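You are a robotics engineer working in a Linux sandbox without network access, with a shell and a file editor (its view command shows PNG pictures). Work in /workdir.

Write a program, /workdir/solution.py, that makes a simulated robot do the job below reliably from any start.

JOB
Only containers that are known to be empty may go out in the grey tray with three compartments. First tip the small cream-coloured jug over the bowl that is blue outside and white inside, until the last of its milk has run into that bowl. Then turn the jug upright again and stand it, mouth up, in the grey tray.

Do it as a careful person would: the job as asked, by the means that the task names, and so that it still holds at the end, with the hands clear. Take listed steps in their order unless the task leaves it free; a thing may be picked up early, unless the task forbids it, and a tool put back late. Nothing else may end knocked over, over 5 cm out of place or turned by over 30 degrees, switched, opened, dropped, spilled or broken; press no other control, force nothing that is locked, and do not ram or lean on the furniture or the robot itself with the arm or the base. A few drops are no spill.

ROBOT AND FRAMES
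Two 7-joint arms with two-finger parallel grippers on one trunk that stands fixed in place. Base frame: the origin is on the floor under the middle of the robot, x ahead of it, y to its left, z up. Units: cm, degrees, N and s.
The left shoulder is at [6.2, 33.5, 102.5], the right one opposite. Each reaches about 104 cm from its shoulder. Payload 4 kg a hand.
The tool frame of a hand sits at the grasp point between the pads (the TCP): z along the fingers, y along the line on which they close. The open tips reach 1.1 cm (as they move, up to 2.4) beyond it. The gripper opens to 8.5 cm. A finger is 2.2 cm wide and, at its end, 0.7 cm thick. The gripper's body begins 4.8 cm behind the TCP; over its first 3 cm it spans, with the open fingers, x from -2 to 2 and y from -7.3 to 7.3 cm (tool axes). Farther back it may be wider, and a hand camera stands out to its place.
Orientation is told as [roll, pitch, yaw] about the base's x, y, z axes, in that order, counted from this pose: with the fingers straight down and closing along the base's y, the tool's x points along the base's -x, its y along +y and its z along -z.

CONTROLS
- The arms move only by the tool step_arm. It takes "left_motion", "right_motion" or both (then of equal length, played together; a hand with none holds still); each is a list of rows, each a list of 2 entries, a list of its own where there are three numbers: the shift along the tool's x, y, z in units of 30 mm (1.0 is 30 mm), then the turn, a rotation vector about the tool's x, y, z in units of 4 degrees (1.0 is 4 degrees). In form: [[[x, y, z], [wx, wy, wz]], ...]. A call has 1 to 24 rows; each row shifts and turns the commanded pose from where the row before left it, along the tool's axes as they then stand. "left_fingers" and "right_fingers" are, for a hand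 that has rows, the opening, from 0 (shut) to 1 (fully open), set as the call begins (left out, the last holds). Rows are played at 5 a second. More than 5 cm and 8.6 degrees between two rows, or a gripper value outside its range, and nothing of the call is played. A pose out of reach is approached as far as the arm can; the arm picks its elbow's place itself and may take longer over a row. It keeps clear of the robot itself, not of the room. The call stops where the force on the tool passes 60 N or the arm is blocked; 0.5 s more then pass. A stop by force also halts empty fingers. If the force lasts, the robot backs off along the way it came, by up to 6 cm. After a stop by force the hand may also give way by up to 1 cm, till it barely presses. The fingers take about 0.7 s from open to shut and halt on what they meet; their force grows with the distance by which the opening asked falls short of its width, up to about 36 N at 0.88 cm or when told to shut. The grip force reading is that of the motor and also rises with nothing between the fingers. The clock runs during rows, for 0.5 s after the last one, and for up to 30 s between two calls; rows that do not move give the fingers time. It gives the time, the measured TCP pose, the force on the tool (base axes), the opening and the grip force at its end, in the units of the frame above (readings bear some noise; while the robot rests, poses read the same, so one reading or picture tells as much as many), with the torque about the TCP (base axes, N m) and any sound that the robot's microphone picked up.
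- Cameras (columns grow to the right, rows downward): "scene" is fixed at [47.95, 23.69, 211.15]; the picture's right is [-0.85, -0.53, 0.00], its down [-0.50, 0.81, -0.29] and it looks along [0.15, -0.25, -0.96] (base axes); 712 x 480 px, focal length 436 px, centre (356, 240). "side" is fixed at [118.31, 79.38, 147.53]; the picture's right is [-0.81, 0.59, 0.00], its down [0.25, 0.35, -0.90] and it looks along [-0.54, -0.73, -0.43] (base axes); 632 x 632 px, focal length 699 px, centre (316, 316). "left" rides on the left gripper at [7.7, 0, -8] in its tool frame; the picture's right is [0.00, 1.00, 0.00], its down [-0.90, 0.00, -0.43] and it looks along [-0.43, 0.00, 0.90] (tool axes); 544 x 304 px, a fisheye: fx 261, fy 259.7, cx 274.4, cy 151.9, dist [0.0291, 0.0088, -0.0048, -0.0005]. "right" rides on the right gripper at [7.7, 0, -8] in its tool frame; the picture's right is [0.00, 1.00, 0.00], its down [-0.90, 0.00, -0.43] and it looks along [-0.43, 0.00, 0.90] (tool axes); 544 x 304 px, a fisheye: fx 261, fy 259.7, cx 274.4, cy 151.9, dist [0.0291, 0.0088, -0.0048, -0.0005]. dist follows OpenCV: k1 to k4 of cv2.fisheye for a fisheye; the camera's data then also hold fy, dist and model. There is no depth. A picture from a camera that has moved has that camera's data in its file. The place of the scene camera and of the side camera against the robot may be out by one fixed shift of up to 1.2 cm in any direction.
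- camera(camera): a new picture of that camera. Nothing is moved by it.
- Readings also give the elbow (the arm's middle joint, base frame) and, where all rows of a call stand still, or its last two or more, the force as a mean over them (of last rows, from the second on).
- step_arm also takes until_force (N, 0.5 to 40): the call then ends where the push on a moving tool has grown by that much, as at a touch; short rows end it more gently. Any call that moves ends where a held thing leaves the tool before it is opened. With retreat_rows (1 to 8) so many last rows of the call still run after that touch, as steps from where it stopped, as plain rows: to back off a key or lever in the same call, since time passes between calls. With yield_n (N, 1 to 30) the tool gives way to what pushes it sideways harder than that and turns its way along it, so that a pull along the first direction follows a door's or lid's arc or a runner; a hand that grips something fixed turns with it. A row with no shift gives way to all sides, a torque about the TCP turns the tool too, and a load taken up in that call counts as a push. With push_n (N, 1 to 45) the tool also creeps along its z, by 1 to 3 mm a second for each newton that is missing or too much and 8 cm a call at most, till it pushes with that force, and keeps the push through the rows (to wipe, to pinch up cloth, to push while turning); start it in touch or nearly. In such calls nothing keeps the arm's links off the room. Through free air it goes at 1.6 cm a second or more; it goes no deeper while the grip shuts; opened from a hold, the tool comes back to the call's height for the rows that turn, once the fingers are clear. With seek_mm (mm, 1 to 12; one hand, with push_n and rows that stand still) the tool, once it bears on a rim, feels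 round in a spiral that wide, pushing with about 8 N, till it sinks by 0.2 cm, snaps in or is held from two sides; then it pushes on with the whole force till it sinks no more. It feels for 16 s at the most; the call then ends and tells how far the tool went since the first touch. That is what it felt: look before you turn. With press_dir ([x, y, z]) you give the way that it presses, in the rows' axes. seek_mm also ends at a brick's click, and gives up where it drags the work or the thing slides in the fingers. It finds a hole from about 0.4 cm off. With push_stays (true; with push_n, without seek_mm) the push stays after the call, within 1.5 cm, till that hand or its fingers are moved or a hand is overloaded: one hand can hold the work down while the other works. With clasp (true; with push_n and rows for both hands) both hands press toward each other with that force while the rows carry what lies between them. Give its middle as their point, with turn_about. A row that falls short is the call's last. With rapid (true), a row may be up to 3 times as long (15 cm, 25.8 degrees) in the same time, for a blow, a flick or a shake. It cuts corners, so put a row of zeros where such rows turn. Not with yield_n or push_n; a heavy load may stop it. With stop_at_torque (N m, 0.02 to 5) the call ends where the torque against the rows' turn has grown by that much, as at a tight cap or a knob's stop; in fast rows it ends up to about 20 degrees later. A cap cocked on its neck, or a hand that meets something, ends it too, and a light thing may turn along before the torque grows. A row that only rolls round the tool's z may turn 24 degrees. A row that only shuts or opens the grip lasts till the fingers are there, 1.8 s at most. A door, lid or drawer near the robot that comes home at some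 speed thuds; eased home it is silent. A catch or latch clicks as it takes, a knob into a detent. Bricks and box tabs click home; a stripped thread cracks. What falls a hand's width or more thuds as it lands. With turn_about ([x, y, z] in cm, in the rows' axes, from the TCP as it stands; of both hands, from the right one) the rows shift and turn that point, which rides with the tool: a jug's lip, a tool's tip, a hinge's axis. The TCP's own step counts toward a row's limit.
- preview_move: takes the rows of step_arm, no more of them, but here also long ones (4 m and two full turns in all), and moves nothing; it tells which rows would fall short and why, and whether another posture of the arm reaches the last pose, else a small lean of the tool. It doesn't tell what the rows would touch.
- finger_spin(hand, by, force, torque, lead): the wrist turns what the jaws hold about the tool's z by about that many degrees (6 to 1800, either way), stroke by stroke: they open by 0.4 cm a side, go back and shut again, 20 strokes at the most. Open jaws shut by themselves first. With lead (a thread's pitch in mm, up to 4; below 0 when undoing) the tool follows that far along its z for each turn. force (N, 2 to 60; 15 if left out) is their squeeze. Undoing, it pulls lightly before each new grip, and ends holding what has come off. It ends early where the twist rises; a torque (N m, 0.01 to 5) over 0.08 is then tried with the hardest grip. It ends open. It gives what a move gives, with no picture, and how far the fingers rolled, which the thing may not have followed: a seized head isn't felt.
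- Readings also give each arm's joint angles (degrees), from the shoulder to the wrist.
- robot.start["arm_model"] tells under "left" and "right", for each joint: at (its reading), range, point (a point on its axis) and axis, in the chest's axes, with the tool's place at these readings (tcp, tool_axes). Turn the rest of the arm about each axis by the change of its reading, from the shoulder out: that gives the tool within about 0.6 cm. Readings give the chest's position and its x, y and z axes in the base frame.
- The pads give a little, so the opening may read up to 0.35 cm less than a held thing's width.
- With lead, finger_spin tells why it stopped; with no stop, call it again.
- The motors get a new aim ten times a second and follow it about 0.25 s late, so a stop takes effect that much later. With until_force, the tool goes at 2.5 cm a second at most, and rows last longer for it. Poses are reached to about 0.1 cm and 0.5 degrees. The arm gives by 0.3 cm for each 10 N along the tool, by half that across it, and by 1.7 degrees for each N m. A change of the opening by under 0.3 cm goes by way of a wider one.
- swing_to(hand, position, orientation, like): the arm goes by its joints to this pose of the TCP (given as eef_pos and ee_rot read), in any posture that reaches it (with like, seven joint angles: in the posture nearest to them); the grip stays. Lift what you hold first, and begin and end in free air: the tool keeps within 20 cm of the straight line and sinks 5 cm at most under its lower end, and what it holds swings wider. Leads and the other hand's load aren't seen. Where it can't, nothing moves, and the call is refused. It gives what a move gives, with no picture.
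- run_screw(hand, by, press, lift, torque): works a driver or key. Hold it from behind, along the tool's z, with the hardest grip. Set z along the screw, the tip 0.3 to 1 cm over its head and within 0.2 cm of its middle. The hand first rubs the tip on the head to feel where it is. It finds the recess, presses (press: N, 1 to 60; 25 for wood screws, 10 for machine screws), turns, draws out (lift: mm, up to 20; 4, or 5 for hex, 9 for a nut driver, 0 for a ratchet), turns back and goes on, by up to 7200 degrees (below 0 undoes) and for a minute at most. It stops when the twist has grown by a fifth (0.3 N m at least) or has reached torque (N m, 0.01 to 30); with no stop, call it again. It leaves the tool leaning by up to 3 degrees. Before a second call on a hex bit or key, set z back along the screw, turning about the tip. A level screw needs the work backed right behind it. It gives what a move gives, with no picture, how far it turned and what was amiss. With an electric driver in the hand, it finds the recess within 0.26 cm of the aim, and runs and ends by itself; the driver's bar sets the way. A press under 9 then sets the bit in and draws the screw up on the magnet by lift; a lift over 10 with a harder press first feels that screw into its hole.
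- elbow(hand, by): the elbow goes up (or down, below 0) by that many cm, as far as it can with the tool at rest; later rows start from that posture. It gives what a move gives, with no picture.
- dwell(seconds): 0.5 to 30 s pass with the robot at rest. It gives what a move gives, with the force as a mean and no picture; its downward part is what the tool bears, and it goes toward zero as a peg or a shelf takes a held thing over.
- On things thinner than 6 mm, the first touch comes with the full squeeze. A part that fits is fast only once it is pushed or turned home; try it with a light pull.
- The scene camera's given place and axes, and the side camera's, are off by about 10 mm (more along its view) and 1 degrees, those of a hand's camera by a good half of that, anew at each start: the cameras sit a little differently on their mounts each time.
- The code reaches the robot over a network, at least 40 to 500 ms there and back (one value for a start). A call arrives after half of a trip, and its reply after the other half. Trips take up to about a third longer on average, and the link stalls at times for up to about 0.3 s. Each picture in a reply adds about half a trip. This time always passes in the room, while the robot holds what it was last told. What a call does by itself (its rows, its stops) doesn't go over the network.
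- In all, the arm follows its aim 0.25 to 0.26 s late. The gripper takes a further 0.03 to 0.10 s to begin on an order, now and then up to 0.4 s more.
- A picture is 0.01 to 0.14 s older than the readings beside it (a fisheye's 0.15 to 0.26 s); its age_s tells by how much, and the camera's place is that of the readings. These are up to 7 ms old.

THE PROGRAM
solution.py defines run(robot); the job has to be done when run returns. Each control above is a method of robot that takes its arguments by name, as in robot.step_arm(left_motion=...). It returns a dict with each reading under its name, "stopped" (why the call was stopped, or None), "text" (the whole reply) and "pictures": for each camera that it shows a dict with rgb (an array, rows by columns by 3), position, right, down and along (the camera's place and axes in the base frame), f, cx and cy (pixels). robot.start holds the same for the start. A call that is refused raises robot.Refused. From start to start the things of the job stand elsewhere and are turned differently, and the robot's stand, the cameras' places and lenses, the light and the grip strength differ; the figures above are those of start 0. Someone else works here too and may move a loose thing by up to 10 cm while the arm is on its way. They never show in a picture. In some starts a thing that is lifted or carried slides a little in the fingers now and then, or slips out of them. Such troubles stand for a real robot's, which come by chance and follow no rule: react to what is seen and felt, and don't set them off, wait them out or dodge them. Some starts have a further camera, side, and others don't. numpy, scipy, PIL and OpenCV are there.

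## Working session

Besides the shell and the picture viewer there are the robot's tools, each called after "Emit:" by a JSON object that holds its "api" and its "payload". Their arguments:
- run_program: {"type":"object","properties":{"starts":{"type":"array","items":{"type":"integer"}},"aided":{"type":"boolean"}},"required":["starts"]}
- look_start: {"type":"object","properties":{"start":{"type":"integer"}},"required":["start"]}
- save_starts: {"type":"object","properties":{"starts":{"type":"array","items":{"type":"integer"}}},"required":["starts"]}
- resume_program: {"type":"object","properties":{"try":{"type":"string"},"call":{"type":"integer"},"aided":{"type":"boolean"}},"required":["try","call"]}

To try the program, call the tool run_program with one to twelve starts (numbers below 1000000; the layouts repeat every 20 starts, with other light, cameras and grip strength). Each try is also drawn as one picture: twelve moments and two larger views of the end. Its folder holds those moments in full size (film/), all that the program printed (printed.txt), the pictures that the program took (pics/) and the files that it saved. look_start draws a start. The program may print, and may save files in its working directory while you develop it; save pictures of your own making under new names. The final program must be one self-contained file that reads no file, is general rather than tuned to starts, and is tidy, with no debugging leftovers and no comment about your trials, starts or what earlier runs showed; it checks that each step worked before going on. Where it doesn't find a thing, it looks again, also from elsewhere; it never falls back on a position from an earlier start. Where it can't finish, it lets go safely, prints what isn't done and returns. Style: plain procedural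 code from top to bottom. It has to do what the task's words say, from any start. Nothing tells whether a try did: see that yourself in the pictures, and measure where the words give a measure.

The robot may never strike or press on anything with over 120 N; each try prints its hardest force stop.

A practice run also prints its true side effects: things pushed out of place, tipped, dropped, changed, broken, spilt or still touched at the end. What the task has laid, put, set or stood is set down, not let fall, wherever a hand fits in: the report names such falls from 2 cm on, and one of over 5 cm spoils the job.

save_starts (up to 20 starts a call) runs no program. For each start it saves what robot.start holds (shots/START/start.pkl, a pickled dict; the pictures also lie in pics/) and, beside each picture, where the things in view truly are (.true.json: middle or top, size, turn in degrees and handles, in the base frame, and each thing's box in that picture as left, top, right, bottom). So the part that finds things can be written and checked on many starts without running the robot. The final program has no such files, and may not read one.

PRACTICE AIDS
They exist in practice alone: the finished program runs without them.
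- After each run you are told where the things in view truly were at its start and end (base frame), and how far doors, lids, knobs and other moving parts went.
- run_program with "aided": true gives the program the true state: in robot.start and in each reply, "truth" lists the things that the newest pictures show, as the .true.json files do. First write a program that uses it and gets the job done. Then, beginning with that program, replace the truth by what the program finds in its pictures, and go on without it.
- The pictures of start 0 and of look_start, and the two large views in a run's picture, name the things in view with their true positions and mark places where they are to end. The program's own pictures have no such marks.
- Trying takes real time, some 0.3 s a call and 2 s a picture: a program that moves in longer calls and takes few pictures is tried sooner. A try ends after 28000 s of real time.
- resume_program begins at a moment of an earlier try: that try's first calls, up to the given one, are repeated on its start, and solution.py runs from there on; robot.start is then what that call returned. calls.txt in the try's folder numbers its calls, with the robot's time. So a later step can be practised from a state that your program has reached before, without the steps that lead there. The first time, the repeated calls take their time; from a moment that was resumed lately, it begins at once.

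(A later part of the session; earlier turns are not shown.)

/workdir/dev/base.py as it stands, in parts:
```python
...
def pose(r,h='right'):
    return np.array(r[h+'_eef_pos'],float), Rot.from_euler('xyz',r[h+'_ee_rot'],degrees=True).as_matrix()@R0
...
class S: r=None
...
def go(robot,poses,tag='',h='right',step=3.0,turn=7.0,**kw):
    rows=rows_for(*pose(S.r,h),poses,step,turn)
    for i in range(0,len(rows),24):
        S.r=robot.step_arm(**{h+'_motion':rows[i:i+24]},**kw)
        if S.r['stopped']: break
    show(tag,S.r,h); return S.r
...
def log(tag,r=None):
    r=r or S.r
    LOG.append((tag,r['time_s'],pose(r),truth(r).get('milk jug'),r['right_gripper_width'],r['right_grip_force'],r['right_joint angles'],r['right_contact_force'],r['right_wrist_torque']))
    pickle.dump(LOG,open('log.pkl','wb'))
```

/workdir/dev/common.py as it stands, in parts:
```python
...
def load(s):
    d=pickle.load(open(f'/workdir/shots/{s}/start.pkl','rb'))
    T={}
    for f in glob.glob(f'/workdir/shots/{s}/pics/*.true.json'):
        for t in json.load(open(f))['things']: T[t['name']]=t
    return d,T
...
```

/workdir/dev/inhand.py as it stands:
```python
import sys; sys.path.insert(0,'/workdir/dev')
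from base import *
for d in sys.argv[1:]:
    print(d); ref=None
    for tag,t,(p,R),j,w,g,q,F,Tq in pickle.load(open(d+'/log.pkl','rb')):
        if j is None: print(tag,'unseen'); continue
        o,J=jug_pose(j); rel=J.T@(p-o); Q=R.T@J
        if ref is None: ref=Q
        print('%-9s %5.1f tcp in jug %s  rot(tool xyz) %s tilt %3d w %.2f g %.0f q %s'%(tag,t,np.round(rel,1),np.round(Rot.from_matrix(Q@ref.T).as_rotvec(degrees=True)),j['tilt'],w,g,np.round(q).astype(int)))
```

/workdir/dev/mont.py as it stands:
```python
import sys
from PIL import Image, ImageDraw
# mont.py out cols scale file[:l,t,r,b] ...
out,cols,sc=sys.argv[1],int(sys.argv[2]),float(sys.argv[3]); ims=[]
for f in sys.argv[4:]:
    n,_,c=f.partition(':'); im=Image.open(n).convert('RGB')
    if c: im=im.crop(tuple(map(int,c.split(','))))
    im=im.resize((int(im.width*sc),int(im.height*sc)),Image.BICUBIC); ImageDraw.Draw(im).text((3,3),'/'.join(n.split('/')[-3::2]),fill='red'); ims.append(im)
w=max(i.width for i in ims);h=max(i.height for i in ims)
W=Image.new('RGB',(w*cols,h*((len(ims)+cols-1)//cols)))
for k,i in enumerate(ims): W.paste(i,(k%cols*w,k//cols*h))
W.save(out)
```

Emit:
{"api": "run_program", "payload": {"starts": [9,4,15,8], "aided": true}}

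```text
start 9: the program ran to its end; ended at 68 s after 33 calls; force stops 0; side effects: milk jug tipped; spilled 17 ml or g; milk jug was dropped, not set down; something was spilt; picture: runs/003_start9/film.png
truly, at the start (base frame, cm): milk jug middle [74.0, -11.5, 96.0], turned 87.0 degrees; clean cereal bowl middle [78.6, -39.1, 94.4], turned 84.0 degrees; cutlery tray middle [80.0, 25.0, 93.2], turned -90.0 degrees
truly, at the end (base frame, cm): milk jug middle [75.8, -18.0, 94.2], turned -1.0 degrees; clean cereal bowl middle [78.6, -39.1, 94.4], turned 84.0 degrees; cutlery tray middle [80.0, 25.0, 93.2], turned -90.0 degrees; used spoon middle [97.5, 26.0, 91.9], turned -93.0 degrees; cutlery drawer middle [90.1, 5.3, 75.1], slid to 0.0 (shut 0.0, open 42.0); used fork middle [103.5, 25.0, 92.1], turned -86.0 degrees
truly, parts that move: left rack release button slides from 0 (shut) to 3 (open) mm: -0 at the start, -0 to -0 on the way, -0 at the end; cutlery drawer slides from 0 (shut) to 420 (open) mm: 0 at the start, 0 to 0 on the way, 0 at the end; bowl drawer slides from 0 (shut) to 420 (open) mm: 0 at the start, 0 to 0 on the way, 0 at the end
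t hand): the held thing left the tool; the commanded pose is now the measured one [80.72, -35.03, 108.3] [-0.1, 70.0, 175.9] F [-0.3, -0.4, 0.9] T [-0.01, -0.03, 0.01] w 0.03 15.9 [-34.2, 43.9, -57.1, 97.5, -45.5, -37.4, 69.8] [29.46, -49.95, 133.29] []
tilt 30 32.1 None [80.77, -34.7, 109.84] [-59.6, 54.5, 121.4] F [0.0, 0.4, -0.7] T [0.04, -0.01, 0.0] w 0.03 16.1 [-45.2, 52.5, -72.0, 97.5, -39.6, -32.2, 50.1] [28.49, -57.15, 128.51] []
tilt 60 34.7 None [80.74, -35.01, 108.76] [-78.7, 28.2, 108.4] F [-0.4, 0.4, 0.4] T [0.02, -0.02, 0.02] w 0.03 15.6 [-51.7, 72.2, -88.3, 99.8, -28.2, -34.2, 35.1] [30.12, -65.19, 115.78] []
tilt 80 36.7 None [80.7, -35.94, 107.58] [-86.7, 9.2, 105.8] F [-0.1, 0.0, 0.1] T [0.01, -0.02, 0.0] w 0.03 15.8 [-53.2, 87.0, -97.0, 101.0, -19.5, -34.3, 25.3] [30.35, -67.57, 105.34] []
tilt 100 38.7 None [80.69, -36.98, 107.26] [-93.6, -9.5, 106.1] F [0.3, -0.6, -0.1] T [-0.01, 0.05, -0.02] w 0.03 15.9 [-52.3, 100.9, -106.2, 101.3, -13.9, -33.2, 18.1] [30.23, -66.39, 95.04] []
tilt 125 41.0 None [80.46, -38.63, 107.22] [-103.1, -32.7, 109.5] F [0.3, 0.3, 0.0] T [0.03, -0.04, -0.01] w 0.03 15.5 [-47.9, 115.9, -118.8, 102.0, -7.8, -33.0, 8.1] [30.41, -62.44, 84.63] []
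back 48.9 None [80.88, -35.19, 108.75] [-78.9, 28.2, 108.1] F [0.2, 0.1, -0.2] T [0.03, -0.01, 0.01] w 0.03 15.9 [-51.6, 72.0, -87.9, 99.5, -27.6, -34.1, 34.4] [29.87, -64.72, 115.91] []
back 52.7 None [80.75, -34.94, 108.63] [-0.4, 70.0, 175.4] F [-1.0, -0.7, -0.9] T [0.01, 0.0, 0.0] w 0.03 16.2 [-33.6, 43.2, -56.3, 97.1, -46.6, -36.9, 69.9] [29.41, -49.31, 133.4] []
tray 56.4 None [79.9, 9.29, 108.79] [-0.3, 69.7, -150.6] F [0.6, -0.2, 0.0] T [-0.01, -0.02, -0.01] w 0.03 15.8 [4.5, 53.2, -53.7, 73.9, -59.6, -27.5, 92.5] [39.22, -31.35, 128.02] []
down 57.8 None [79.96, 9.76, 101.74] [0.7, 70.1, -149.1] F [0.0, 0.3, -0.4] T [-0.01, -0.02, -0.03] w 0.03 16.1 [3.2, 61.3, -57.2, 77.7, -41.6, -32.5, 81.6] [42.71, -31.81, 123.17] []
touch 61.4 None [80.18, 9.01, 97.91] [-0.6, 70.1, -150.2] F [-0.8, -0.4, -0.2] T [0.0, 0.0, -0.02] w 0.03 15.6 [1.9, 65.4, -57.8, 79.4, -34.1, -34.1, 76.9] [44.04, -32.56, 120.55] []
fingers 63.6 None [80.18, 9.02, 97.92] [-0.6, 70.1, -150.2] F [-0.2, -0.5, 0.1] T [0.03, -0.02, 0.0] w 8.51 0.1 [1.9, 65.4, -57.8, 79.4, -34.1, -34.1, 76.9] [44.04, -32.56, 120.55] []
out 67.5 None [70.42, 3.46, 111.98] [-0.3, 50.0, -150.1] F [-0.8, -0.6, 0.1] T [0.01, -0.01, -0.04] w 8.51 0.1 [-3.6, 43.3, -67.0, 74.7, -108.9, -44.7, 136.3] [34.54, -35.81, 133.19] []

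start 4: the program ran to its end; ended at 67 s after 33 calls; force stops 0; side effects: none; picture: runs/003_start4/film.png
truly, at the start (base frame, cm): milk jug middle [89.0, -4.1, 96.0], turned -38.0 degrees; clean cereal bowl middle [72.4, -31.6, 94.4], turned -138.0 degrees; cutlery tray middle [80.0, 30.0, 93.2], turned -90.0 degrees
truly, at the end (base frame, cm): milk jug middle [80.9, 13.3, 96.3], turned -7.0 degrees; clean cereal bowl middle [72.4, -31.6, 94.4], turned -138.0 degrees; cutlery tray middle [80.0, 30.0, 93.2], turned -90.0 degrees; used spoon middle [97.5, 31.0, 91.9], turned -93.0 degrees; cutlery drawer middle [90.1, 10.3, 75.1], slid to 0.0 (shut 0.0, open 42.0); used fork middle [103.5, 30.0, 92.1], turned -86.0 degrees
truly, parts that move: cutlery drawer slides from 0 (shut) to 420 (open) mm: 0 at the start, 0 to 0 on the way, 0 at the end; left rack release button slides from 0 (shut) to 3 (open) mm: -0 at the start, -0 to -0 on the way, -0 at the end; left folding tine row turns from 0 (shut) to 68 (open) degrees: 0 at the start, 0 to 0 on the way, 0 at the end
[-0.2, 0.5, -2.9] T [-0.03, -0.03, 0.0] w 6.11 33.1 [13.8, 24.8, 26.4, 111.7, 31.6, -30.0, -34.3] [23.47, -29.35, 140.69] []
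tilt 30 32.1 None [74.65, -36.15, 110.17] [59.6, 54.4, -124.3] F [-0.9, -0.7, -2.6] T [0.07, -0.02, -0.01] w 6.11 32.3 [38.3, 30.0, 51.8, 111.7, 16.0, -26.6, -4.8] [23.4, -20.34, 138.64] []
tilt 60 34.7 None [74.37, -35.68, 108.62] [78.8, 28.2, -111.2] F [-0.8, 0.6, -2.6] T [0.12, -0.01, 0.01] w 6.11 32.3 [52.6, 47.6, 70.8, 115.4, 5.0, -34.3, 12.8] [25.81, -8.51, 130.47] []
tilt 80 36.8 None [74.25, -34.83, 107.66] [86.5, 9.3, -108.6] F [-0.4, 0.2, -2.7] T [0.12, 0.02, 0.0] w 6.11 32.9 [57.2, 62.8, 79.6, 117.1, -0.6, -38.6, 19.9] [27.26, -2.08, 121.26] []
tilt 100 38.8 None [74.38, -33.81, 107.23] [93.7, -9.6, -108.7] F [-0.4, -0.2, -2.8] T [0.1, -0.03, -0.01] w 6.11 33.3 [59.0, 77.8, 86.3, 117.4, -6.8, -41.0, 27.4] [27.97, 1.8, 110.75] []
tilt 125 41.2 None [74.32, -32.25, 107.52] [102.8, -32.4, -112.2] F [0.0, 0.7, -2.4] T [0.09, 0.01, 0.0] w 6.11 32.7 [59.2, 93.9, 95.0, 117.7, -10.3, -42.8, 35.5] [28.44, 2.4, 98.99] []
back 49.3 None [74.33, -35.67, 108.69] [78.8, 28.2, -111.4] F [0.0, 0.3, -2.4] T [0.08, -0.01, 0.01] w 6.11 32.6 [52.9, 47.8, 71.3, 115.4, 5.3, -34.0, 12.1] [25.99, -8.38, 130.42] []
back 53.1 None [74.34, -35.81, 108.5] [0.8, 69.8, -177.5] F [-0.3, 0.6, -2.3] T [-0.01, 0.01, -0.01] w 6.11 33.2 [14.3, 24.8, 26.8, 111.1, 32.0, -29.1, -34.7] [23.49, -29.1, 140.68] []
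tray 57.4 None [80.0, 14.45, 108.74] [-0.2, 70.2, -147.5] F [0.4, 0.3, -2.2] T [-0.02, 0.02, 0.02] w 6.11 33.0 [34.9, 45.5, 4.9, 68.4, 30.7, -4.7, -33.5] [31.08, -16.34, 131.79] []
down 58.9 None [79.92, 14.27, 101.63] [0.1, 70.0, -146.6] F [-0.1, -0.6, -3.5] T [-0.02, 0.03, 0.0] w 6.11 32.8 [38.9, 50.4, 13.2, 73.2, 24.6, -14.9, -32.3] [31.68, -12.96, 129.07] []
touch 61.3 stopped in row 9 (right hand): the force on the tool changed by as much as was asked; the commanded pose now lies on the row's line, as far along as the tool got [80.05, 14.48, 100.18] [0.5, 70.2, -146.2] F [0.7, -0.2, -0.3] T [-0.01, -0.01, -0.02] w 6.11 32.6 [39.8, 52.0, 14.7, 73.4, 22.7, -16.8, -31.6] [31.91, -12.42, 127.98] []
fingers 63.1 None [80.05, 14.47, 100.18] [0.4, 70.2, -146.3] F [-0.3, -0.1, 0.7] T [0.0, 0.0, 0.0] w 8.51 0.0 [39.7, 52.0, 14.7, 73.4, 22.7, -16.8, -31.6] [31.91, -12.42, 127.98] []
out 66.6 None [70.75, 8.26, 114.35] [-0.4, 50.0, -150.6] F [0.6, 0.5, 0.1] T [-0.01, 0.02, 0.01] w 8.51 0.1 [23.7, 32.8, -18.5, 65.6, 24.7, 34.5, -19.5] [26.85, -24.08, 137.63] []

start 15: the program ran to its end; ended at 67 s after 33 calls; force stops 0; side effects: none; picture: runs/003_start15/film.png
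truly, at the start (base frame, cm): milk jug middle [73.7, -9.2, 96.0], turned -52.0 degrees; clean cereal bowl middle [86.9, -38.4, 94.4], turned 126.0 degrees; cutlery tray middle [85.0, 25.0, 93.2], turned -90.0 degrees
truly, at the end (base frame, cm): milk jug middle [87.1, 8.9, 96.4], turned -22.0 degrees; clean cereal bowl middle [86.9, -38.4, 94.4], turned 126.0 degrees; cutlery tray middle [85.0, 25.0, 93.2], turned -90.0 degrees; used spoon middle [102.5, 26.0, 91.9], turned -93.0 degrees; cutlery drawer middle [95.1, 5.3, 75.1], slid to 0.0 (shut 0.0, open 42.0); used fork middle [108.5, 25.0, 92.1], turned -86.0 degrees
truly, parts that move: left rack release button slides from 0 (shut) to 3 (open) mm: -0 at the start, -0 to -0 on the way, -0 at the end; cutlery drawer slides from 0 (shut) to 420 (open) mm: 0 at the start, 0 to 0 on the way, 0 at the end
5, -2.9] T [0.02, 0.02, 0.0] w 6.16 41.1 [-22.6, 42.4, -25.1, 80.0, 151.1, 11.8, -136.1] [31.86, -44.14, 133.8] []
tilt 30 32.4 None [88.49, -43.12, 110.05] [59.9, 54.0, -129.1] F [-0.3, -0.7, -2.2] T [0.03, 0.01, 0.0] w 6.16 40.9 [-0.6, 39.3, 4.6, 80.9, 144.8, 15.0, -119.4] [32.78, -34.1, 135.05] []
tilt 60 35.0 None [88.51, -42.59, 108.57] [78.7, 28.4, -116.3] F [0.2, 0.3, -2.1] T [0.09, 0.04, 0.0] w 6.16 41.8 [13.1, 44.5, 20.7, 84.2, 143.6, 26.7, -103.5] [34.85, -26.54, 132.17] []
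tilt 80 37.0 None [88.4, -41.83, 107.56] [86.6, 9.0, -114.0] F [0.3, -0.4, -2.5] T [0.1, 0.01, 0.04] w 6.16 40.9 [20.3, 50.2, 29.4, 85.9, 142.5, 35.3, -92.2] [36.66, -22.37, 129.48] []
tilt 100 39.0 None [88.68, -40.7, 107.32] [93.5, -9.2, -113.8] F [-0.1, -0.6, -3.5] T [0.1, -0.03, -0.03] w 6.16 41.2 [25.1, 56.3, 36.8, 86.2, 142.9, 42.4, -82.8] [38.51, -18.82, 125.46] []
tilt 125 41.3 None [88.73, -39.23, 107.47] [103.4, -32.8, -117.3] F [0.4, -0.8, -2.4] T [0.05, 0.06, 0.03] w 6.16 41.0 [28.9, 63.5, 45.3, 86.9, 145.2, 50.2, -71.2] [39.52, -15.23, 120.59] []
back 49.3 None [88.52, -42.68, 108.77] [79.0, 27.9, -115.8] F [0.0, 0.1, -2.2] T [0.08, 0.03, -0.03] w 6.16 41.0 [12.4, 44.3, 19.8, 84.3, 144.4, 27.1, -103.0] [34.88, -27.01, 132.53] []
back 53.1 None [88.47, -42.68, 108.39] [0.1, 70.1, 176.2] F [0.1, 0.1, -2.0] T [0.03, 0.05, -0.06] w 6.16 41.3 [-22.2, 42.4, -24.9, 80.1, 150.1, 12.4, -135.3] [31.92, -44.06, 133.57] []
tray 57.4 None [84.91, 9.39, 108.94] [-0.4, 69.8, -151.9] F [-0.5, 0.0, -1.5] T [0.0, 0.08, 0.0] w 6.16 41.1 [26.8, 47.8, -2.5, 62.9, 130.3, 0.8, -128.7] [34.05, -19.15, 130.67] []
down 58.8 None [84.96, 9.41, 101.68] [-0.6, 70.1, -151.7] F [0.7, 0.0, -2.1] T [0.0, 0.03, -0.01] w 6.16 40.8 [17.5, 54.8, -22.2, 67.2, 145.5, 13.6, -130.0] [38.86, -23.14, 127.05] []
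touch 61.5 stopped in row 11 (right hand): the force on the tool changed by as much as was asked; the commanded pose now lies on the row's line, as far along as the tool got [85.1, 9.4, 99.75] [-0.6, 70.2, -151.7] F [0.7, 0.4, -0.8] T [0.03, -0.09, 0.02] w 6.16 41.7 [15.8, 57.2, -25.8, 67.6, 148.3, 16.3, -129.7] [40.08, -24.07, 125.61] []
fingers 63.3 None [84.95, 9.42, 99.76] [-0.5, 70.2, -152.1] F [0.6, -0.1, 0.2] T [0.0, -0.01, 0.01] w 8.55 0.2 [16.4, 56.9, -25.2, 67.9, 147.4, 16.9, -129.7] [39.7, -23.52, 125.78] []
out 67.1 None [75.02, 4.01, 113.71] [0.1, 49.9, -149.7] F [-0.7, -0.4, -0.9] T [0.04, -0.04, 0.0] w 8.55 0.0 [46.0, 36.5, 37.7, 63.8, 137.4, -39.6, -151.8] [24.15, -15.13, 136.09] []

start 8: the program ran to its end; ended at 75 s after 33 calls; force stops 0; side effects: none; picture: runs/003_start8/film.png
truly, at the start (base frame, cm): milk jug middle [88.5, -21.1, 96.0], turned -63.0 degrees; clean cereal bowl middle [83.6, -40.6, 94.4], turned -103.0 degrees; cutlery tray middle [80.0, 30.0, 93.2], turned -90.0 degrees
truly, at the end (base frame, cm): milk jug middle [82.0, 14.0, 96.4], turned -17.0 degrees; clean cereal bowl middle [83.6, -40.6, 94.4], turned -103.0 degrees; cutlery tray middle [80.0, 30.0, 93.2], turned -90.0 degrees; used spoon middle [97.5, 31.0, 91.9], turned -93.0 degrees; cutlery drawer middle [90.1, 10.3, 75.1], slid to 0.0 (shut 0.0, open 42.0); used fork middle [103.5, 30.0, 92.1], turned -86.0 degrees
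truly, parts that move: cutlery drawer slides from 0 (shut) to 420 (open) mm: 0 at the start, 0 to 0 on the way, 0 at the end; left rack release button slides from 0 (shut) to 3 (open) mm: -0 at the start, -0 to -0 on the way, -0 at the end; bowl drawer slides from 0 (shut) to 420 (open) mm: 0 at the start, 0 to 0 on the way, 0 at the end
7] T [0.01, 0.01, 0.01] w 6.22 27.9 [-27.3, 39.5, -28.4, 86.6, 153.3, 14.6, -137.7] [29.43, -45.64, 134.94] []
tilt 30 34.8 None [85.06, -45.56, 109.8] [59.7, 54.6, -130.9] F [-0.4, -0.7, -2.5] T [0.13, 0.02, 0.02] w 6.22 27.8 [-7.9, 36.1, -4.0, 88.1, 147.1, 20.3, -118.1] [30.7, -36.92, 136.62] []
tilt 60 37.5 None [85.04, -44.86, 108.61] [78.6, 28.3, -118.2] F [-0.1, 0.5, -2.6] T [0.12, 0.03, -0.04] w 6.22 27.4 [7.0, 40.4, 11.7, 91.0, 143.5, 32.9, -98.5] [33.07, -30.32, 134.59] []
tilt 80 39.5 None [85.09, -44.13, 107.66] [87.0, 9.0, -115.5] F [-0.2, -0.3, -2.3] T [0.12, 0.02, 0.03] w 6.22 27.6 [13.9, 45.8, 19.4, 92.6, 144.2, 43.1, -87.7] [35.43, -26.29, 131.85] []
tilt 100 41.6 None [85.31, -42.95, 107.27] [93.4, -9.3, -115.3] F [-0.8, 0.0, -2.2] T [0.07, 0.03, 0.01] w 6.22 27.6 [18.4, 50.8, 24.9, 93.1, 145.1, 50.9, -76.7] [37.21, -23.13, 128.74] []
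tilt 125 44.9 None [85.39, -41.39, 107.67] [103.2, -32.5, -119.0] F [0.2, 0.9, -1.9] T [0.06, 0.03, 0.0] w 6.22 27.3 [23.2, 57.1, 33.6, 93.6, 147.5, 58.7, -64.1] [38.99, -19.48, 125.04] []
back 53.9 None [85.06, -44.92, 108.59] [78.9, 27.8, -117.9] F [0.6, -0.6, -3.1] T [0.07, 0.02, 0.02] w 6.22 27.7 [7.4, 40.5, 12.4, 91.2, 144.3, 33.1, -99.2] [33.34, -30.07, 134.5] []
back 58.5 None [85.13, -44.9, 108.65] [-0.3, 70.0, 174.3] F [-0.1, 0.4, -1.4] T [-0.03, 0.0, -0.01] w 6.22 27.9 [-27.6, 39.6, -29.0, 86.6, 152.6, 15.2, -136.9] [29.44, -45.71, 135.05] []
tray 64.4 None [80.08, 14.35, 108.6] [-0.2, 70.3, -147.2] F [0.0, 0.1, -2.4] T [0.01, 0.01, -0.01] w 6.22 27.7 [25.5, 46.7, -14.0, 68.0, 131.1, 7.2, -122.5] [33.78, -20.51, 131.52] []
down 66.0 None [80.03, 14.35, 101.88] [0.1, 69.7, -147.0] F [0.1, 0.1, -2.4] T [0.02, 0.01, 0.01] w 6.22 27.8 [19.8, 53.1, -25.7, 71.5, 144.2, 16.6, -127.1] [37.75, -22.19, 127.81] []
touch 69.2 stopped in row 12 (right hand): the force on the tool changed by as much as was asked; the commanded pose now lies on the row's line, as far along as the tool got [79.96, 14.32, 99.53] [-0.4, 70.1, -147.5] F [0.9, 0.6, -0.1] T [0.06, -0.01, 0.0] w 6.22 27.6 [17.7, 56.2, -30.2, 72.8, 148.6, 20.6, -127.8] [39.22, -22.98, 125.74] []
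fingers 70.8 None [79.96, 14.33, 99.54] [-0.3, 70.1, -147.4] F [-0.4, 0.2, 0.4] T [0.05, 0.0, 0.0] w 8.49 0.1 [17.7, 56.1, -30.2, 72.8, 148.6, 20.6, -127.8] [39.22, -22.98, 125.74] []
out 74.7 None [70.48, 8.3, 113.59] [0.4, 49.9, -149.7] F [0.4, -0.1, -0.5] T [0.06, -0.06, -0.02] w 8.49 0.1 [59.0, 36.3, 48.8, 68.8, 134.2, -38.6, -154.3] [19.59, -11.59, 136.3] []
```

```bash
cd /workdir/runs; ls 003_start9; python3 ../dev/inhand.py 003_start9 003_start4 003_start15 003_start8 | cut -c1-170; head -12 003_start9/printed.txt | cut -c1-330; cat 003_start9/calls.txt | head -20 | tr '\n' ';'; cd 003_start9/pics; ls *right.png | tr '\n' ' '; python3 ../../../dev/mont.py /tmp/a.png 3 1 $(ls *right.png | sed -n 2,7p)
```

```text
calls.txt
film
film.png
log.pkl
pics
printed.txt
solution.py
003_start9
in         22.5 tcp in jug [-0.3  0.1  8.1]  rot(tool xyz) [0. 0. 0.] tilt   0 w 8.54 g 0 q [-31  60 -68 109 -20 -36  70]
shut       24.8 tcp in jug [-0.3  0.5  8.2]  rot(tool xyz) [-7. -0.  3.] tilt   0 w 6.26 g 23 q [-32  60 -68 109 -20 -36  70]
lift       26.7 tcp in jug [-0.2  0.4  8.2]  rot(tool xyz) [-7.  0.  3.] tilt   0 w 6.26 g 23 q [-32  48 -67 104 -32 -25  71]
over       29.4 tcp in jug [  4.4 -13.  -13.4]  rot(tool xyz) [-61.  43. -71.] tilt  96 w 0.03 g 16 q [-34  44 -57  98 -46 -37  70]
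tilt30     32.1 tcp in jug [  4.1 -14.5 -13.2]  rot(tool xyz) [ -60.   55. -101.] tilt  96 w 0.03 g 16 q [-45  52 -72  98 -40 -32  50]
tilt60     34.7 tcp in jug [  4.3 -13.4 -13.4]  rot(tool xyz) [ -56.   66. -130.] tilt  96 w 0.03 g 16 q [-52  72 -88 100 -28 -34  35]
tilt80     36.7 tcp in jug [  4.5 -12.2 -14.2]  rot(tool xyz) [ -51.   72. -151.] tilt  96 w 0.03 g 16 q [-53  87 -97 101 -20 -34  25]
tilt100    38.7 tcp in jug [  4.6 -11.8 -15.2]  rot(tool xyz) [ 37. -68. 148.] tilt  96 w 0.03 g 16 q [ -52  101 -106  101  -14  -33   18]
tilt125    41.0 tcp in jug [  4.4 -11.5 -16.9]  rot(tool xyz) [ 19. -57. 131.] tilt  96 w 0.03 g 16 q [ -48  116 -119  102   -8  -33    8]
dwell      44.6 tcp in jug [  4.4 -11.5 -16.9]  rot(tool xyz) [ 19. -57. 131.] tilt  96 w 0.03 g 16 q [ -48  116 -119  102   -8  -33    8]
back60     48.9 tcp in jug [  4.5 -13.4 -13.6]  rot(tool xyz) [ -56.   66. -130.] tilt  96 w 0.03 g 16 q [-52  72 -88 100 -28 -34  34]
back       52.7 tcp in jug [  4.4 -13.3 -13.4]  rot(tool xyz) [-61.  44. -71.] tilt  96 w 0.03 g 16 q [-34  43 -56  97 -47 -37  70]
tray       56.4 tcp in jug [  2.6 -17.8  30.6]  rot(tool xyz) [-89.  17. -75.] tilt  96 w 0.03 g 16 q [  4  53 -54  74 -60 -28  92]
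down       57.8 tcp in jug [  4.  -11.   31.8]  rot(tool xyz) [-89.  16. -75.] tilt  96 w 0.03 g 16 q [  3  61 -57  78 -42 -32  82]
touch      61.4 tcp in jug [ 5.  -7.2 31.5]  rot(tool xyz) [-89.  16. -75.] tilt  96 w 0.03 g 16 q [  2  65 -58  79 -34 -34  77]
open       63.6 tcp in jug [ 5.  -7.3 31.5]  rot(tool xyz) [-89.  16. -75.] tilt  96 w 8.51 g 0 q [  2  65 -58  79 -34 -34  77]
out        67.5 tcp in jug [ -7.2 -18.5  24.5]  rot(tool xyz) [-102.   29.  -59.] tilt  96 w 8.51 g 0 q [  -4   43  -67   75 -109  -45  136]
003_start4
in         21.2 tcp in jug [ 0.3 -0.   8.2]  rot(tool xyz) [0. 0. 0.] tilt   0 w 8.51 g 0 q [ 28  52  17  76  27 -20 -37]
shut       23.7 tcp in jug [-0.1 -0.3  8.2]  rot(tool xyz) [10. -0. -3.] tilt   0 w 6.19 g 36 q [ 28  52  18  76  26 -21 -36]
lift       25.7 tcp in jug [-0.1 -0.2  8.4]  rot(tool xyz) [11. -2. -2.] tilt   3 w 6.17 g 34 q [ 22  45   6  72  36  -8 -39]
over       28.9 tcp in jug [-0.1 -0.2  8.4]  rot(tool xyz) [14. -9. -2.] tilt   9 w 6.11 g 33 q [ 14  25  26 112  32 -30 -34]
tilt30     32.1 tcp in jug [-0.  -0.2  8.4]  rot(tool xyz) [13. -9. -3.] tilt  31 w 6.11 g 32 q [ 38  30  52 112  16 -27  -5]
tilt60     34.7 tcp in jug [-0.  -0.3  8.5]  rot(tool xyz) [12. -9. -3.] tilt  60 w 6.11 g 32 q [ 53  48  71 115   5 -34  13]
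tilt80     36.8 tcp in jug [-0.  -0.3  8.5]  rot(tool xyz) [13. -9. -3.] tilt  80 w 6.11 g 33 q [ 57  63  80 117  -1 -39  20]
tilt100    38.8 tcp in jug [-0.1 -0.3  8.5]  rot(tool xyz) [ 12. -10.  -3.] tilt 100 w 6.11 g 33 q [ 59  78  86 117  -7 -41  27]
tilt125    41.2 tcp in jug [-0.1 -0.3  8.4]  rot(tool xyz) [ 12. -10.  -3.] tilt 124 w 6.11 g 33 q [ 59  94  95 118 -10 -43  36]
dwell      44.9 tcp in jug [-0.1 -0.3  8.4]  rot(tool xyz) [ 12. -10.  -3.] tilt 124 w 6.11 g 33 q [ 59  94  95 118 -11 -43  36]
back60     49.3 tcp in jug [-0.1 -0.2  8.5]  rot(tool xyz) [ 14. -10.  -3.] tilt  60 w 6.11 g 33 q [ 53  48  71 115   5 -34  12]
back       53.1 tcp in jug [-0.1 -0.3  8.5]  rot(tool xyz) [12. -9. -3.] tilt   9 w 6.11 g 33 q [ 14  25  27 111  32 -29 -35]
tray       57.4 tcp in jug [-0.1 -0.2  8.4]  rot(tool xyz) [14. -9. -2.] tilt   9 w 6.11 g 33 q [ 35  46   5  68  31  -5 -34]
down       58.9 tcp in jug [-0.1 -0.2  8.4]  rot(tool xyz) [13. -9. -2.] tilt   9 w 6.11 g 33 q [ 39  50  13  73  25 -15 -32]
touch      61.3 tcp in jug [-0.  -0.2  8.5]  rot(tool xyz) [13. -9. -3.] tilt   9 w 6.11 g 33 q [ 40  52  15  73  23 -17 -32]
open       63.1 tcp in jug [1.  1.1 8.9]  rot(tool xyz) [19. -0. -7.] tilt   0 w 8.51 g 0 q [ 40  52  15  73  23 -17 -32]
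out        66.6 tcp in jug [-7.4 -6.3 23.1]  rot(tool xyz) [ 20.  20. -12.] tilt   0 w 8.51 g 0 q [ 24  33 -18  66  25  34 -20]
003_start15
in         21.8 tcp in jug [-0.   0.   8.3]  rot(tool xyz) [0. 0. 0.] tilt   0 w 8.51 g 0 q [  12   41  -26  108  141   49 -143]
shut       24.1 tcp in jug [-0.1 -0.3  8.4]  rot(tool xyz) [ 9.  0. -3.] tilt   0 w 6.16 g 41 q [  12   41  -26  108  142   49 -143]
lift       26.1 tcp in jug [-0.1 -0.3  8.3]  rot(tool xyz) [ 9. -0. -3.] tilt   1 w 6.16 g 41 q [  12   32  -26  104  130   38 -132]
over       29.4 tcp in jug [-0.1 -0.3  8.3]  rot(tool xyz) [ 9. -0. -3.] tilt   1 w 6.16 g 41 q [ -23   42  -25   80  151   12 -136]
tilt30     32.4 tcp in jug [-0.1 -0.4  8.3]  rot(tool xyz) [ 9. -0. -3.] tilt  30 w 6.16 g 41 q [  -1   39    5   81  145   15 -119]
tilt60     35.0 tcp in jug [-0.2 -0.3  8.3]  rot(tool xyz) [ 9.  0. -3.] tilt  59 w 6.16 g 42 q [  13   44   21   84  144   27 -104]
tilt80     37.0 tcp in jug [-0.2 -0.3  8.3]  rot(tool xyz) [10. -0. -3.] tilt  80 w 6.16 g 41 q [ 20  50  29  86 142  35 -92]
tilt100    39.0 tcp in jug [-0.2 -0.4  8.4]  rot(tool xyz) [ 9. -1. -3.] tilt 100 w 6.16 g 41 q [ 25  56  37  86 143  42 -83]
tilt125    41.3 tcp in jug [-0.1 -0.3  8.4]  rot(tool xyz) [ 9.  0. -3.] tilt 125 w 6.16 g 41 q [ 29  64  45  87 145  50 -71]
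dwell      44.9 tcp in jug [-0.1 -0.4  8.4]  rot(tool xyz) [ 9. -1. -3.] tilt 125 w 6.16 g 41 q [ 29  64  45  87 145  50 -71]
back60     49.3 tcp in jug [-0.1 -0.3  8.4]  rot(tool xyz) [10. -0. -3.] tilt  60 w 6.16 g 41 q [  12   44   20   84  144   27 -103]
back       53.1 tcp in jug [-0.1 -0.3  8.4]  rot(tool xyz) [ 9.  0. -3.] tilt   0 w 6.16 g 41 q [ -22   42  -25   80  150   12 -135]
tray       57.4 tcp in jug [-0.2 -0.3  8.3]  rot(tool xyz) [ 9. -0. -3.] tilt   1 w 6.16 g 41 q [  27   48   -2   63  130    1 -129]
down       58.8 tcp in jug [-0.1 -0.3  8.3]  rot(tool xyz) [10. -0. -3.] tilt   1 w 6.16 g 41 q [  18   55  -22   67  146   14 -130]
touch      61.5 tcp in jug [-0.2 -0.3  8.3]  rot(tool xyz) [10. -0. -3.] tilt   1 w 6.16 g 42 q [  16   57  -26   68  148   16 -130]
open       63.3 tcp in jug [-0.2 -0.3  8.3]  rot(tool xyz) [ 9. -0. -3.] tilt   0 w 8.55 g 0 q [  16   57  -25   68  147   17 -130]
out        67.1 tcp in jug [-7.5 -9.1 22.2]  rot(tool xyz) [ 7. 20. -4.] tilt   0 w 8.55 g 0 q [  46   36   38   64  137  -40 -152]
003_start8
in         22.9 tcp in jug [0.  0.1 8. ]  rot(tool xyz) [0. 0. 0.] tilt   0 w 8.53 g 0 q [   7   50  -17   83  134   34 -134]
shut       25.4 tcp in jug [-0.1 -0.2  8.1]  rot(tool xyz) [10. -0. -4.] tilt   0 w 6.22 g 27 q [   7   49  -16   83  134   33 -134]
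lift       27.5 tcp in jug [-0.1 -0.3  8.2]  rot(tool xyz) [ 9. -0. -3.] tilt   0 w 6.22 g 27 q [  10   42  -11   79  117   25 -120]
over       31.0 tcp in jug [-0.1 -0.3  8.2]  rot(tool xyz) [10.  0. -4.] tilt   0 w 6.22 g 28 q [ -27   40  -28   87  153   15 -138]
tilt30     34.8 tcp in jug [-0.1 -0.3  8.1]  rot(tool xyz) [10. -1. -4.] tilt  30 w 6.22 g 28 q [  -8   36   -4   88  147   20 -118]
tilt60     37.5 tcp in jug [-0.1 -0.4  8.1]  rot(tool xyz) [10. -1. -4.] tilt  60 w 6.22 g 27 q [  7  40  12  91 144  33 -98]
tilt80     39.5 tcp in jug [-0.1 -0.3  8.2]  rot(tool xyz) [ 9.  0. -3.] tilt  80 w 6.22 g 28 q [ 14  46  19  93 144  43 -88]
tilt100    41.6 tcp in jug [-0.1 -0.3  8.1]  rot(tool xyz) [10. -1. -4.] tilt 100 w 6.22 g 28 q [ 18  51  25  93 145  51 -77]
tilt125    44.9 tcp in jug [-0.1 -0.3  8.1]  rot(tool xyz) [10. -1. -4.] tilt 125 w 6.22 g 27 q [ 23  57  34  94 148  59 -64]
dwell      48.5 tcp in jug [-0.1 -0.4  8.1]  rot(tool xyz) [10. -2. -4.] tilt 125 w 6.22 g 27 q [ 23  57  34  94 148  59 -64]
back60     53.9 tcp in jug [-0.1 -0.3  8.2]  rot(tool xyz) [10.  0. -4.] tilt  60 w 6.22 g 28 q [  7  40  12  91 144  33 -99]
back       58.5 tcp in jug [-0.  -0.3  8.1]  rot(tool xyz) [10. -0. -4.] tilt   0 w 6.22 g 28 q [ -28   40  -29   87  153   15 -137]
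tray       64.4 tcp in jug [-0.1 -0.3  8.2]  rot(tool xyz) [10. -1. -4.] tilt   0 w 6.22 g 28 q [  26   47  -14   68  131    7 -122]
down       66.0 tcp in jug [-0.1 -0.3  8.2]  rot(tool xyz) [10.  0. -4.] tilt   0 w 6.22 g 28 q [  20   53  -26   72  144   17 -127]
touch      69.2 tcp in jug [-0.1 -0.3  8.1]  rot(tool xyz) [10. -1. -4.] tilt   0 w 6.22 g 28 q [  18   56  -30   73  149   21 -128]
open       70.8 tcp in jug [-0.1 -0.3  8.1]  rot(tool xyz) [10. -1. -4.] tilt   0 w 8.49 g 0 q [  18   56  -30   73  149   21 -128]
out        74.7 tcp in jug [-7.5 -8.8 22.1]  rot(tool xyz) [12. 20. -6.] tilt   0 w 8.49 g 0 q [  59   36   49   69  134  -39 -154]
left 5.3 None [33.8, 42.06, 125.86] [0.0, 0.0, 0.0] F [-0.6, -0.2, -0.3] T [0.02, -0.01, 0.01] w 8.52 0.1 [-82.8, 20.5, -102.2, 65.2, 22.7, 117.5, 170.7] [6.41, 47.19, 142.25] []
swing 15.5 None [58.01, -19.95, 127.98] [0.5, 55.1, -179.6] F [-0.6, 0.2, 1.1] T [0.04, -0.02, 0.0] w 8.54 0.1 [3.6, -2.0, -21.2, 89.7, 29.3, 43.8, -37.2] [4.24, -33.8, 144.35] []
view 18.7 None [63.24, -18.67, 111.15] [-0.9, 59.9, -153.8] F [0.2, -0.5, -0.1] T [0.02, 0.02, -0.03] w 8.54 0.0 [-45.5, 20.2, -62.8, 112.1, -55.2, 0.6, 75.8] [15.28, -43.65, 142.22] []
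pre 20.4 None [68.08, -16.37, 101.56] [0.8, 69.9, -152.2] F [-0.7, -0.4, -1.3] T [0.0, 0.0, -0.01] w 8.54 0.1 [-39.2, 55.5, -73.4, 119.1, -22.0, -38.2, 69.0] [31.99, -55.7, 126.91] []
in 22.5 None [73.81, -13.79, 99.12] [-0.2, 70.2, -153.1] F [-0.2, -0.1, 0.1] T [0.03, -0.01, 0.01] w 8.54 0.1 [-31.4, 60.5, -68.2, 108.9, -19.8, -36.1, 69.6] [36.11, -52.72, 123.82] []
fingers 24.8 None [73.79, -13.82, 99.16] [-0.2, 70.3, -153.2] F [-0.2, 0.0, 0.1] T [0.03, 0.01, -0.01] w 6.26 22.9 [-31.5, 60.5, -68.2, 109.0, -19.8, -36.1, 69.6] [36.48, -52.69, 123.56] []
lift 26.7 None [73.97, -13.55, 107.4] [-0.1, 70.0, -153.1] F [-0.2, -0.8, -2.7] T [-0.03, -0.02, 0.02] w 6.26 22.7 [-31.9, 47.5, -67.4, 104.2, -32.2, -25.1, 70.8] [31.39, -49.65, 131.67] []
over 29.4 stopped in row 8 (right hand): the held thing left the tool; the commanded pose is now the measured one [80.72, -35.03, 108.3] [-0.1, 70.0, 175.9] F [-0.3, -0.4, 0.9] T [-0.01, -0.03, 0.01] w 0.03 15.9 [-34.2, 43.9, -57.1, 97.5, -45.5, -37.4, 69.8] [29.46, -49.95, 133.29] []
tilt 30 32.1 None [80.77, -34.7, 109.84] [-59.6, 54.5, 121.4] F [0.0, 0.4, -0.7] T [0.04, -0.01, 0.0] w 0.03 16.1 [-45.2, 52.5, -72.0, 97.5, -39.6, -32.2, 50.1] [28.49, -57.15, 128.51] []
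tilt 60 34.7 None [80.74, -35.01, 108.76] [-78.7, 28.2, 108.4] F [-0.4, 0.4, 0.4] T [0.02, -0.02, 0.02] w 0.03 15.6 [-51.7, 72.2, -88.3, 99.8, -28.2, -34.2, 35.1] [30.12, -65.19, 115.78] []
tilt 80 36.7 None [80.7, -35.94, 107.58] [-86.7, 9.2, 105.8] F [-0.1, 0.0, 0.1] T [0.01, -0.02, 0.0] w 0.03 15.8 [-53.2, 87.0, -97.0, 101.0, -19.5, -34.3, 25.3] [30.35, -67.57, 105.34] []
tilt 100 38.7 None [80.69, -36.98, 107.26] [-93.6, -9.5, 106.1] F [0.3, -0.6, -0.1] T [-0.01, 0.05, -0.02] w 0.03 15.9 [-52.3, 100.9, -106.2, 101.3, -13.9, -33.2, 18.1] [30.23, -66.39, 95.04] []
1 5.3 s step_arm;2 15.5 s swing_to;3 15.6 s camera;4 18.7 s step_arm;5 18.8 s camera;6 20.4 s step_arm;7 20.5 s camera;8 22.5 s step_arm;9 22.6 s camera;10 24.8 s step_arm;11 24.9 s camera;12 26.7 s step_arm;13 26.8 s camera;14 29.4 s step_arm;15 29.5 s camera;16 32.1 s step_arm;17 34.7 s step_arm;18 36.7 s step_arm;19 38.7 s step_arm;20 41.0 s step_arm;000_right.png 005_right.png 007_right.png 009_right.png 012_right.png 014_right.png 016_right.png 019_right.png 028_right.png 033_right.png 036_right.png 042_right.png 
```

View /tmp/a.png

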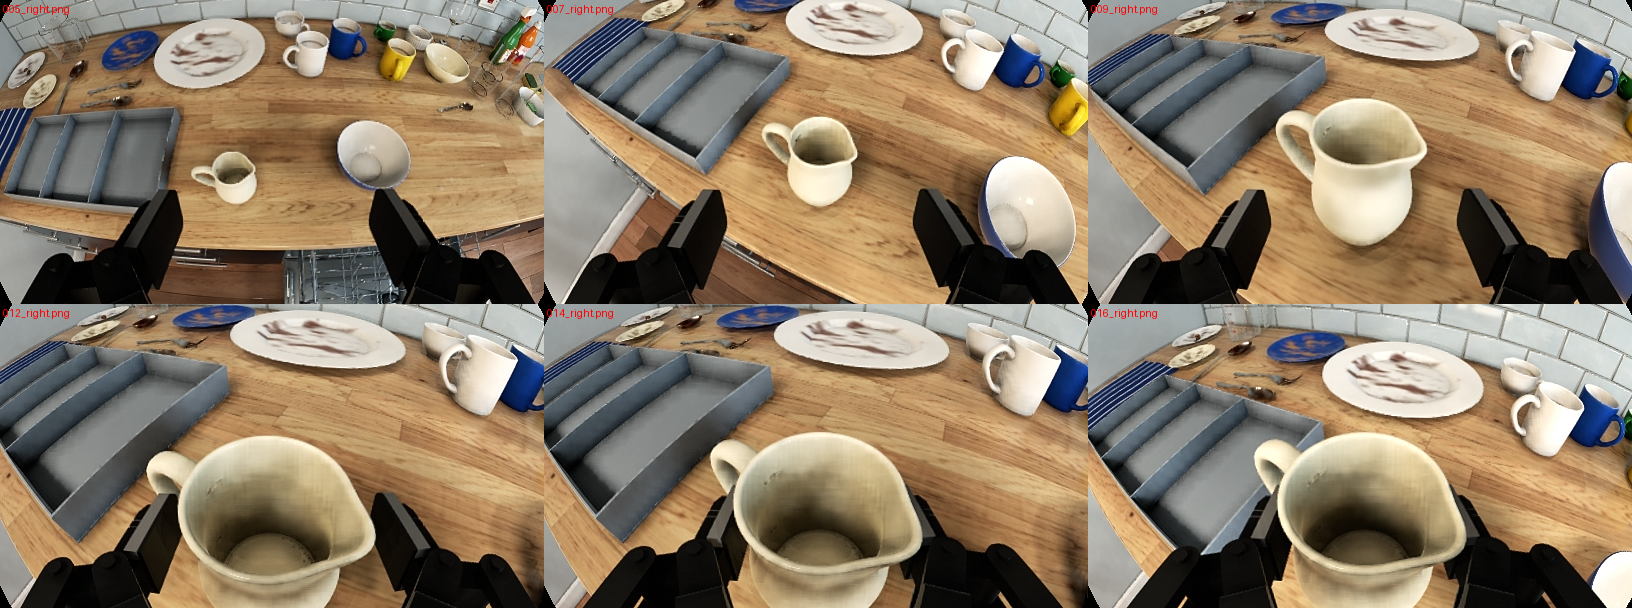

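```bash
cd /workdir; cp solution.py dev/exp2.py; cat dev/base.py > solution.py; cat >> solution.py <<'E'
def run(robot):
    S.r=robot.start; log('start')
    p,R=pose(S.r)
    for i in range(1,9):
        go(robot,[(p+np.array([0.3,-1.5,0])*i,R)],'m',step=3); log('m%d'%i)
        if i<5: robot.camera(camera='right')
E
```

```text
(no output)
```

Emit:
{"api": "resume_program", "payload": {"try": "003_start9", "call": 13, "aided": true}}

```text
start 9: the program ran to its end; ended at 34 s after 12 calls; force stops 0; side effects: milk jug tipped; spilled 16 ml or g; milk jug was dropped, not set down; something was spilt; picture: runs/004_start9/film.png
truly, at the start (base frame, cm): milk jug middle [74.0, -11.5, 96.0], turned 87.0 degrees; clean cereal bowl middle [78.6, -39.1, 94.4], turned 84.0 degrees; cutlery tray middle [80.0, 25.0, 93.2], turned -90.0 degrees
truly, at the end (base frame, cm): milk jug middle [72.1, -18.3, 93.9], turned 18.0 degrees; clean cereal bowl middle [78.6, -39.1, 94.4], turned 84.0 degrees; cutlery tray middle [80.0, 25.0, 93.2], turned -90.0 degrees; used mug middle [108.0, -28.0, 95.7], turned 110.0 degrees; left rack release button middle [49.0, -29.5, 74.0], slid to -0.0 (shut 0.0, open 0.3); used mug middle [115.0, -41.0, 95.7], turned -140.0 degrees; used mug middle [107.0, -53.0, 95.7], turned 160.0 degrees
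truly, parts that move: left rack release button slides from 0 (shut) to 3 (open) mm: -0 at the start, -0 to -0 on the way, -0 at the end; cutlery drawer slides from 0 (shut) to 420 (open) mm: 0 at the start, 0 to 0 on the way, 0 at the end
m 27.7 None [74.07, -14.92, 107.42] [-0.6, 70.1, -153.4] F [0.4, 1.0, -2.3] T [0.01, -0.01, -0.05] w 6.21 22.9 [-34.1, 47.9, -68.0, 104.3, -30.8, -23.6, 70.6] [30.75, -51.07, 130.71] []
m 28.6 None [74.6, -16.68, 107.37] [-0.5, 70.0, -153.4] F [0.3, -0.6, -2.6] T [-0.02, 0.0, -0.03] w 6.21 22.7 [-36.2, 48.4, -68.2, 103.6, -30.3, -21.4, 71.5] [30.64, -51.81, 131.05] []
m 29.5 None [74.94, -18.02, 107.62] [-0.3, 70.0, -153.2] F [-0.1, -0.3, -2.1] T [-0.03, -0.01, 0.0] w 6.21 23.0 [-37.8, 48.2, -68.1, 102.9, -29.8, -19.3, 71.6] [30.14, -52.79, 130.64] []
m 30.4 None [75.01, -19.58, 107.43] [-0.3, 70.0, -153.2] F [0.1, -0.4, -2.2] T [-0.04, 0.05, 0.02] w 6.21 22.6 [-40.0, 48.9, -68.6, 103.0, -28.4, -18.0, 71.6] [29.47, -54.01, 130.21] []
m 31.3 None [75.51, -21.04, 107.49] [-0.4, 70.0, -153.1] F [-0.1, 0.0, -3.0] T [-0.04, 0.05, 0.04] w 6.21 22.9 [-41.5, 49.2, -68.3, 101.9, -27.6, -15.6, 71.8] [28.9, -54.68, 130.5] []
m 32.0 None [75.9, -22.49, 107.34] [0.8, 70.3, -152.5] F [0.3, 0.0, -2.2] T [-0.04, -0.01, -0.02] w 6.21 22.5 [-42.9, 50.1, -68.6, 101.6, -26.2, -15.2, 71.9] [28.56, -55.35, 129.89] []
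m 33.0 None [76.01, -24.17, 107.52] [-1.3, 70.3, -154.1] F [-0.2, 0.4, -0.2] T [0.03, -0.02, 0.04] w 5.21 0.1 [-45.2, 50.5, -69.0, 100.6, -25.5, -12.0, 71.9] [27.76, -56.5, 129.58] []
m 34.0 stopped in row 1 (right hand): the held thing left the tool; the commanded pose is now the measured one [76.34, -25.26, 107.51] [-0.4, 70.0, -153.5] F [0.3, 0.3, -0.9] T [0.01, -0.03, 0.0] w 0.01 17.5 [-45.9, 50.3, -68.3, 99.8, -25.1, -10.5, 71.9] [27.55, -56.45, 129.97] []
```

```bash
cd /workdir/runs; python3 ../dev/inhand.py 004_start9 | cut -c1-170; python3 - <<'E'
import pickle
for l in pickle.load(open('/workdir/runs/004_start9/log.pkl','rb')): print(l[0],l[3]['centre'],l[3]['tilt'],l[3]['yaw'])
E
ls 004_start9/film; cd 004_start9; python3 ../../dev/mont.py /tmp/a.png 4 2 $(for f in $(ls film/*.png | tail -8); do echo $f:220,90,420,250; done)
```

```text
004_start9
start      26.8 tcp in jug [-0.2  0.4  8.2]  rot(tool xyz) [0. 0. 0.] tilt   0 w 6.21 g 23 q [-32  48 -68 104 -32 -25  71]
m1         27.7 tcp in jug [-0.2  0.4  8.3]  rot(tool xyz) [-0.  0.  0.] tilt   0 w 6.21 g 23 q [-34  48 -68 104 -31 -24  71]
m2         28.6 tcp in jug [-0.2  0.4  8.3]  rot(tool xyz) [-0. -0.  0.] tilt   0 w 6.21 g 23 q [-36  48 -68 104 -30 -21  72]
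m3         29.5 tcp in jug [-0.2  0.5  8.3]  rot(tool xyz) [0. 0. 0.] tilt   0 w 6.21 g 23 q [-38  48 -68 103 -30 -19  72]
m4         30.4 tcp in jug [-0.2  0.5  8.3]  rot(tool xyz) [0. 0. 0.] tilt   0 w 6.21 g 23 q [-40  49 -69 103 -28 -18  72]
m5         31.3 tcp in jug [-0.2  0.5  8.3]  rot(tool xyz) [-0.  0.  0.] tilt   0 w 6.21 g 23 q [-42  49 -68 102 -28 -16  72]
m6         32.0 tcp in jug [-0.1  0.5  8.2]  rot(tool xyz) [ 0. -0.  0.] tilt   0 w 6.21 g 22 q [-43  50 -69 102 -26 -15  72]
m7         33.0 tcp in jug [-7.6 -2.  12.5]  rot(tool xyz) [-17. -20. -33.] tilt  42 w 5.21 g 0 q [-45  50 -69 101 -26 -12  72]
m8         34.0 tcp in jug [ -1.5 -12.3  -4.4]  rot(tool xyz) [-57.  19. -80.] tilt  96 w 0.01 g 18 q [-46  50 -68 100 -25 -10  72]
start [74.8, -11.5, 104.2] 0 79.0
m1 [74.9, -12.8, 104.1] 0 79.0
m2 [75.4, -14.6, 104.1] 0 79.0
m3 [75.8, -16.0, 104.3] 0 79.0
m4 [75.9, -17.5, 104.1] 0 79.0
m5 [76.4, -19.0, 104.2] 0 79.0
m6 [76.8, -20.5, 104.1] 0 79.0
m7 [76.2, -21.9, 95.4] 42 70.0
m8 [72.1, -18.3, 93.9] 96 18.0
00_0s.png
01_5s.png
02_5s.png
03_15s.png
04_15s.png
05_20s.png
06_20s.png
07_27s.png
08_27s.png
09_32s.png
10_32s.png
11_34s.png
```

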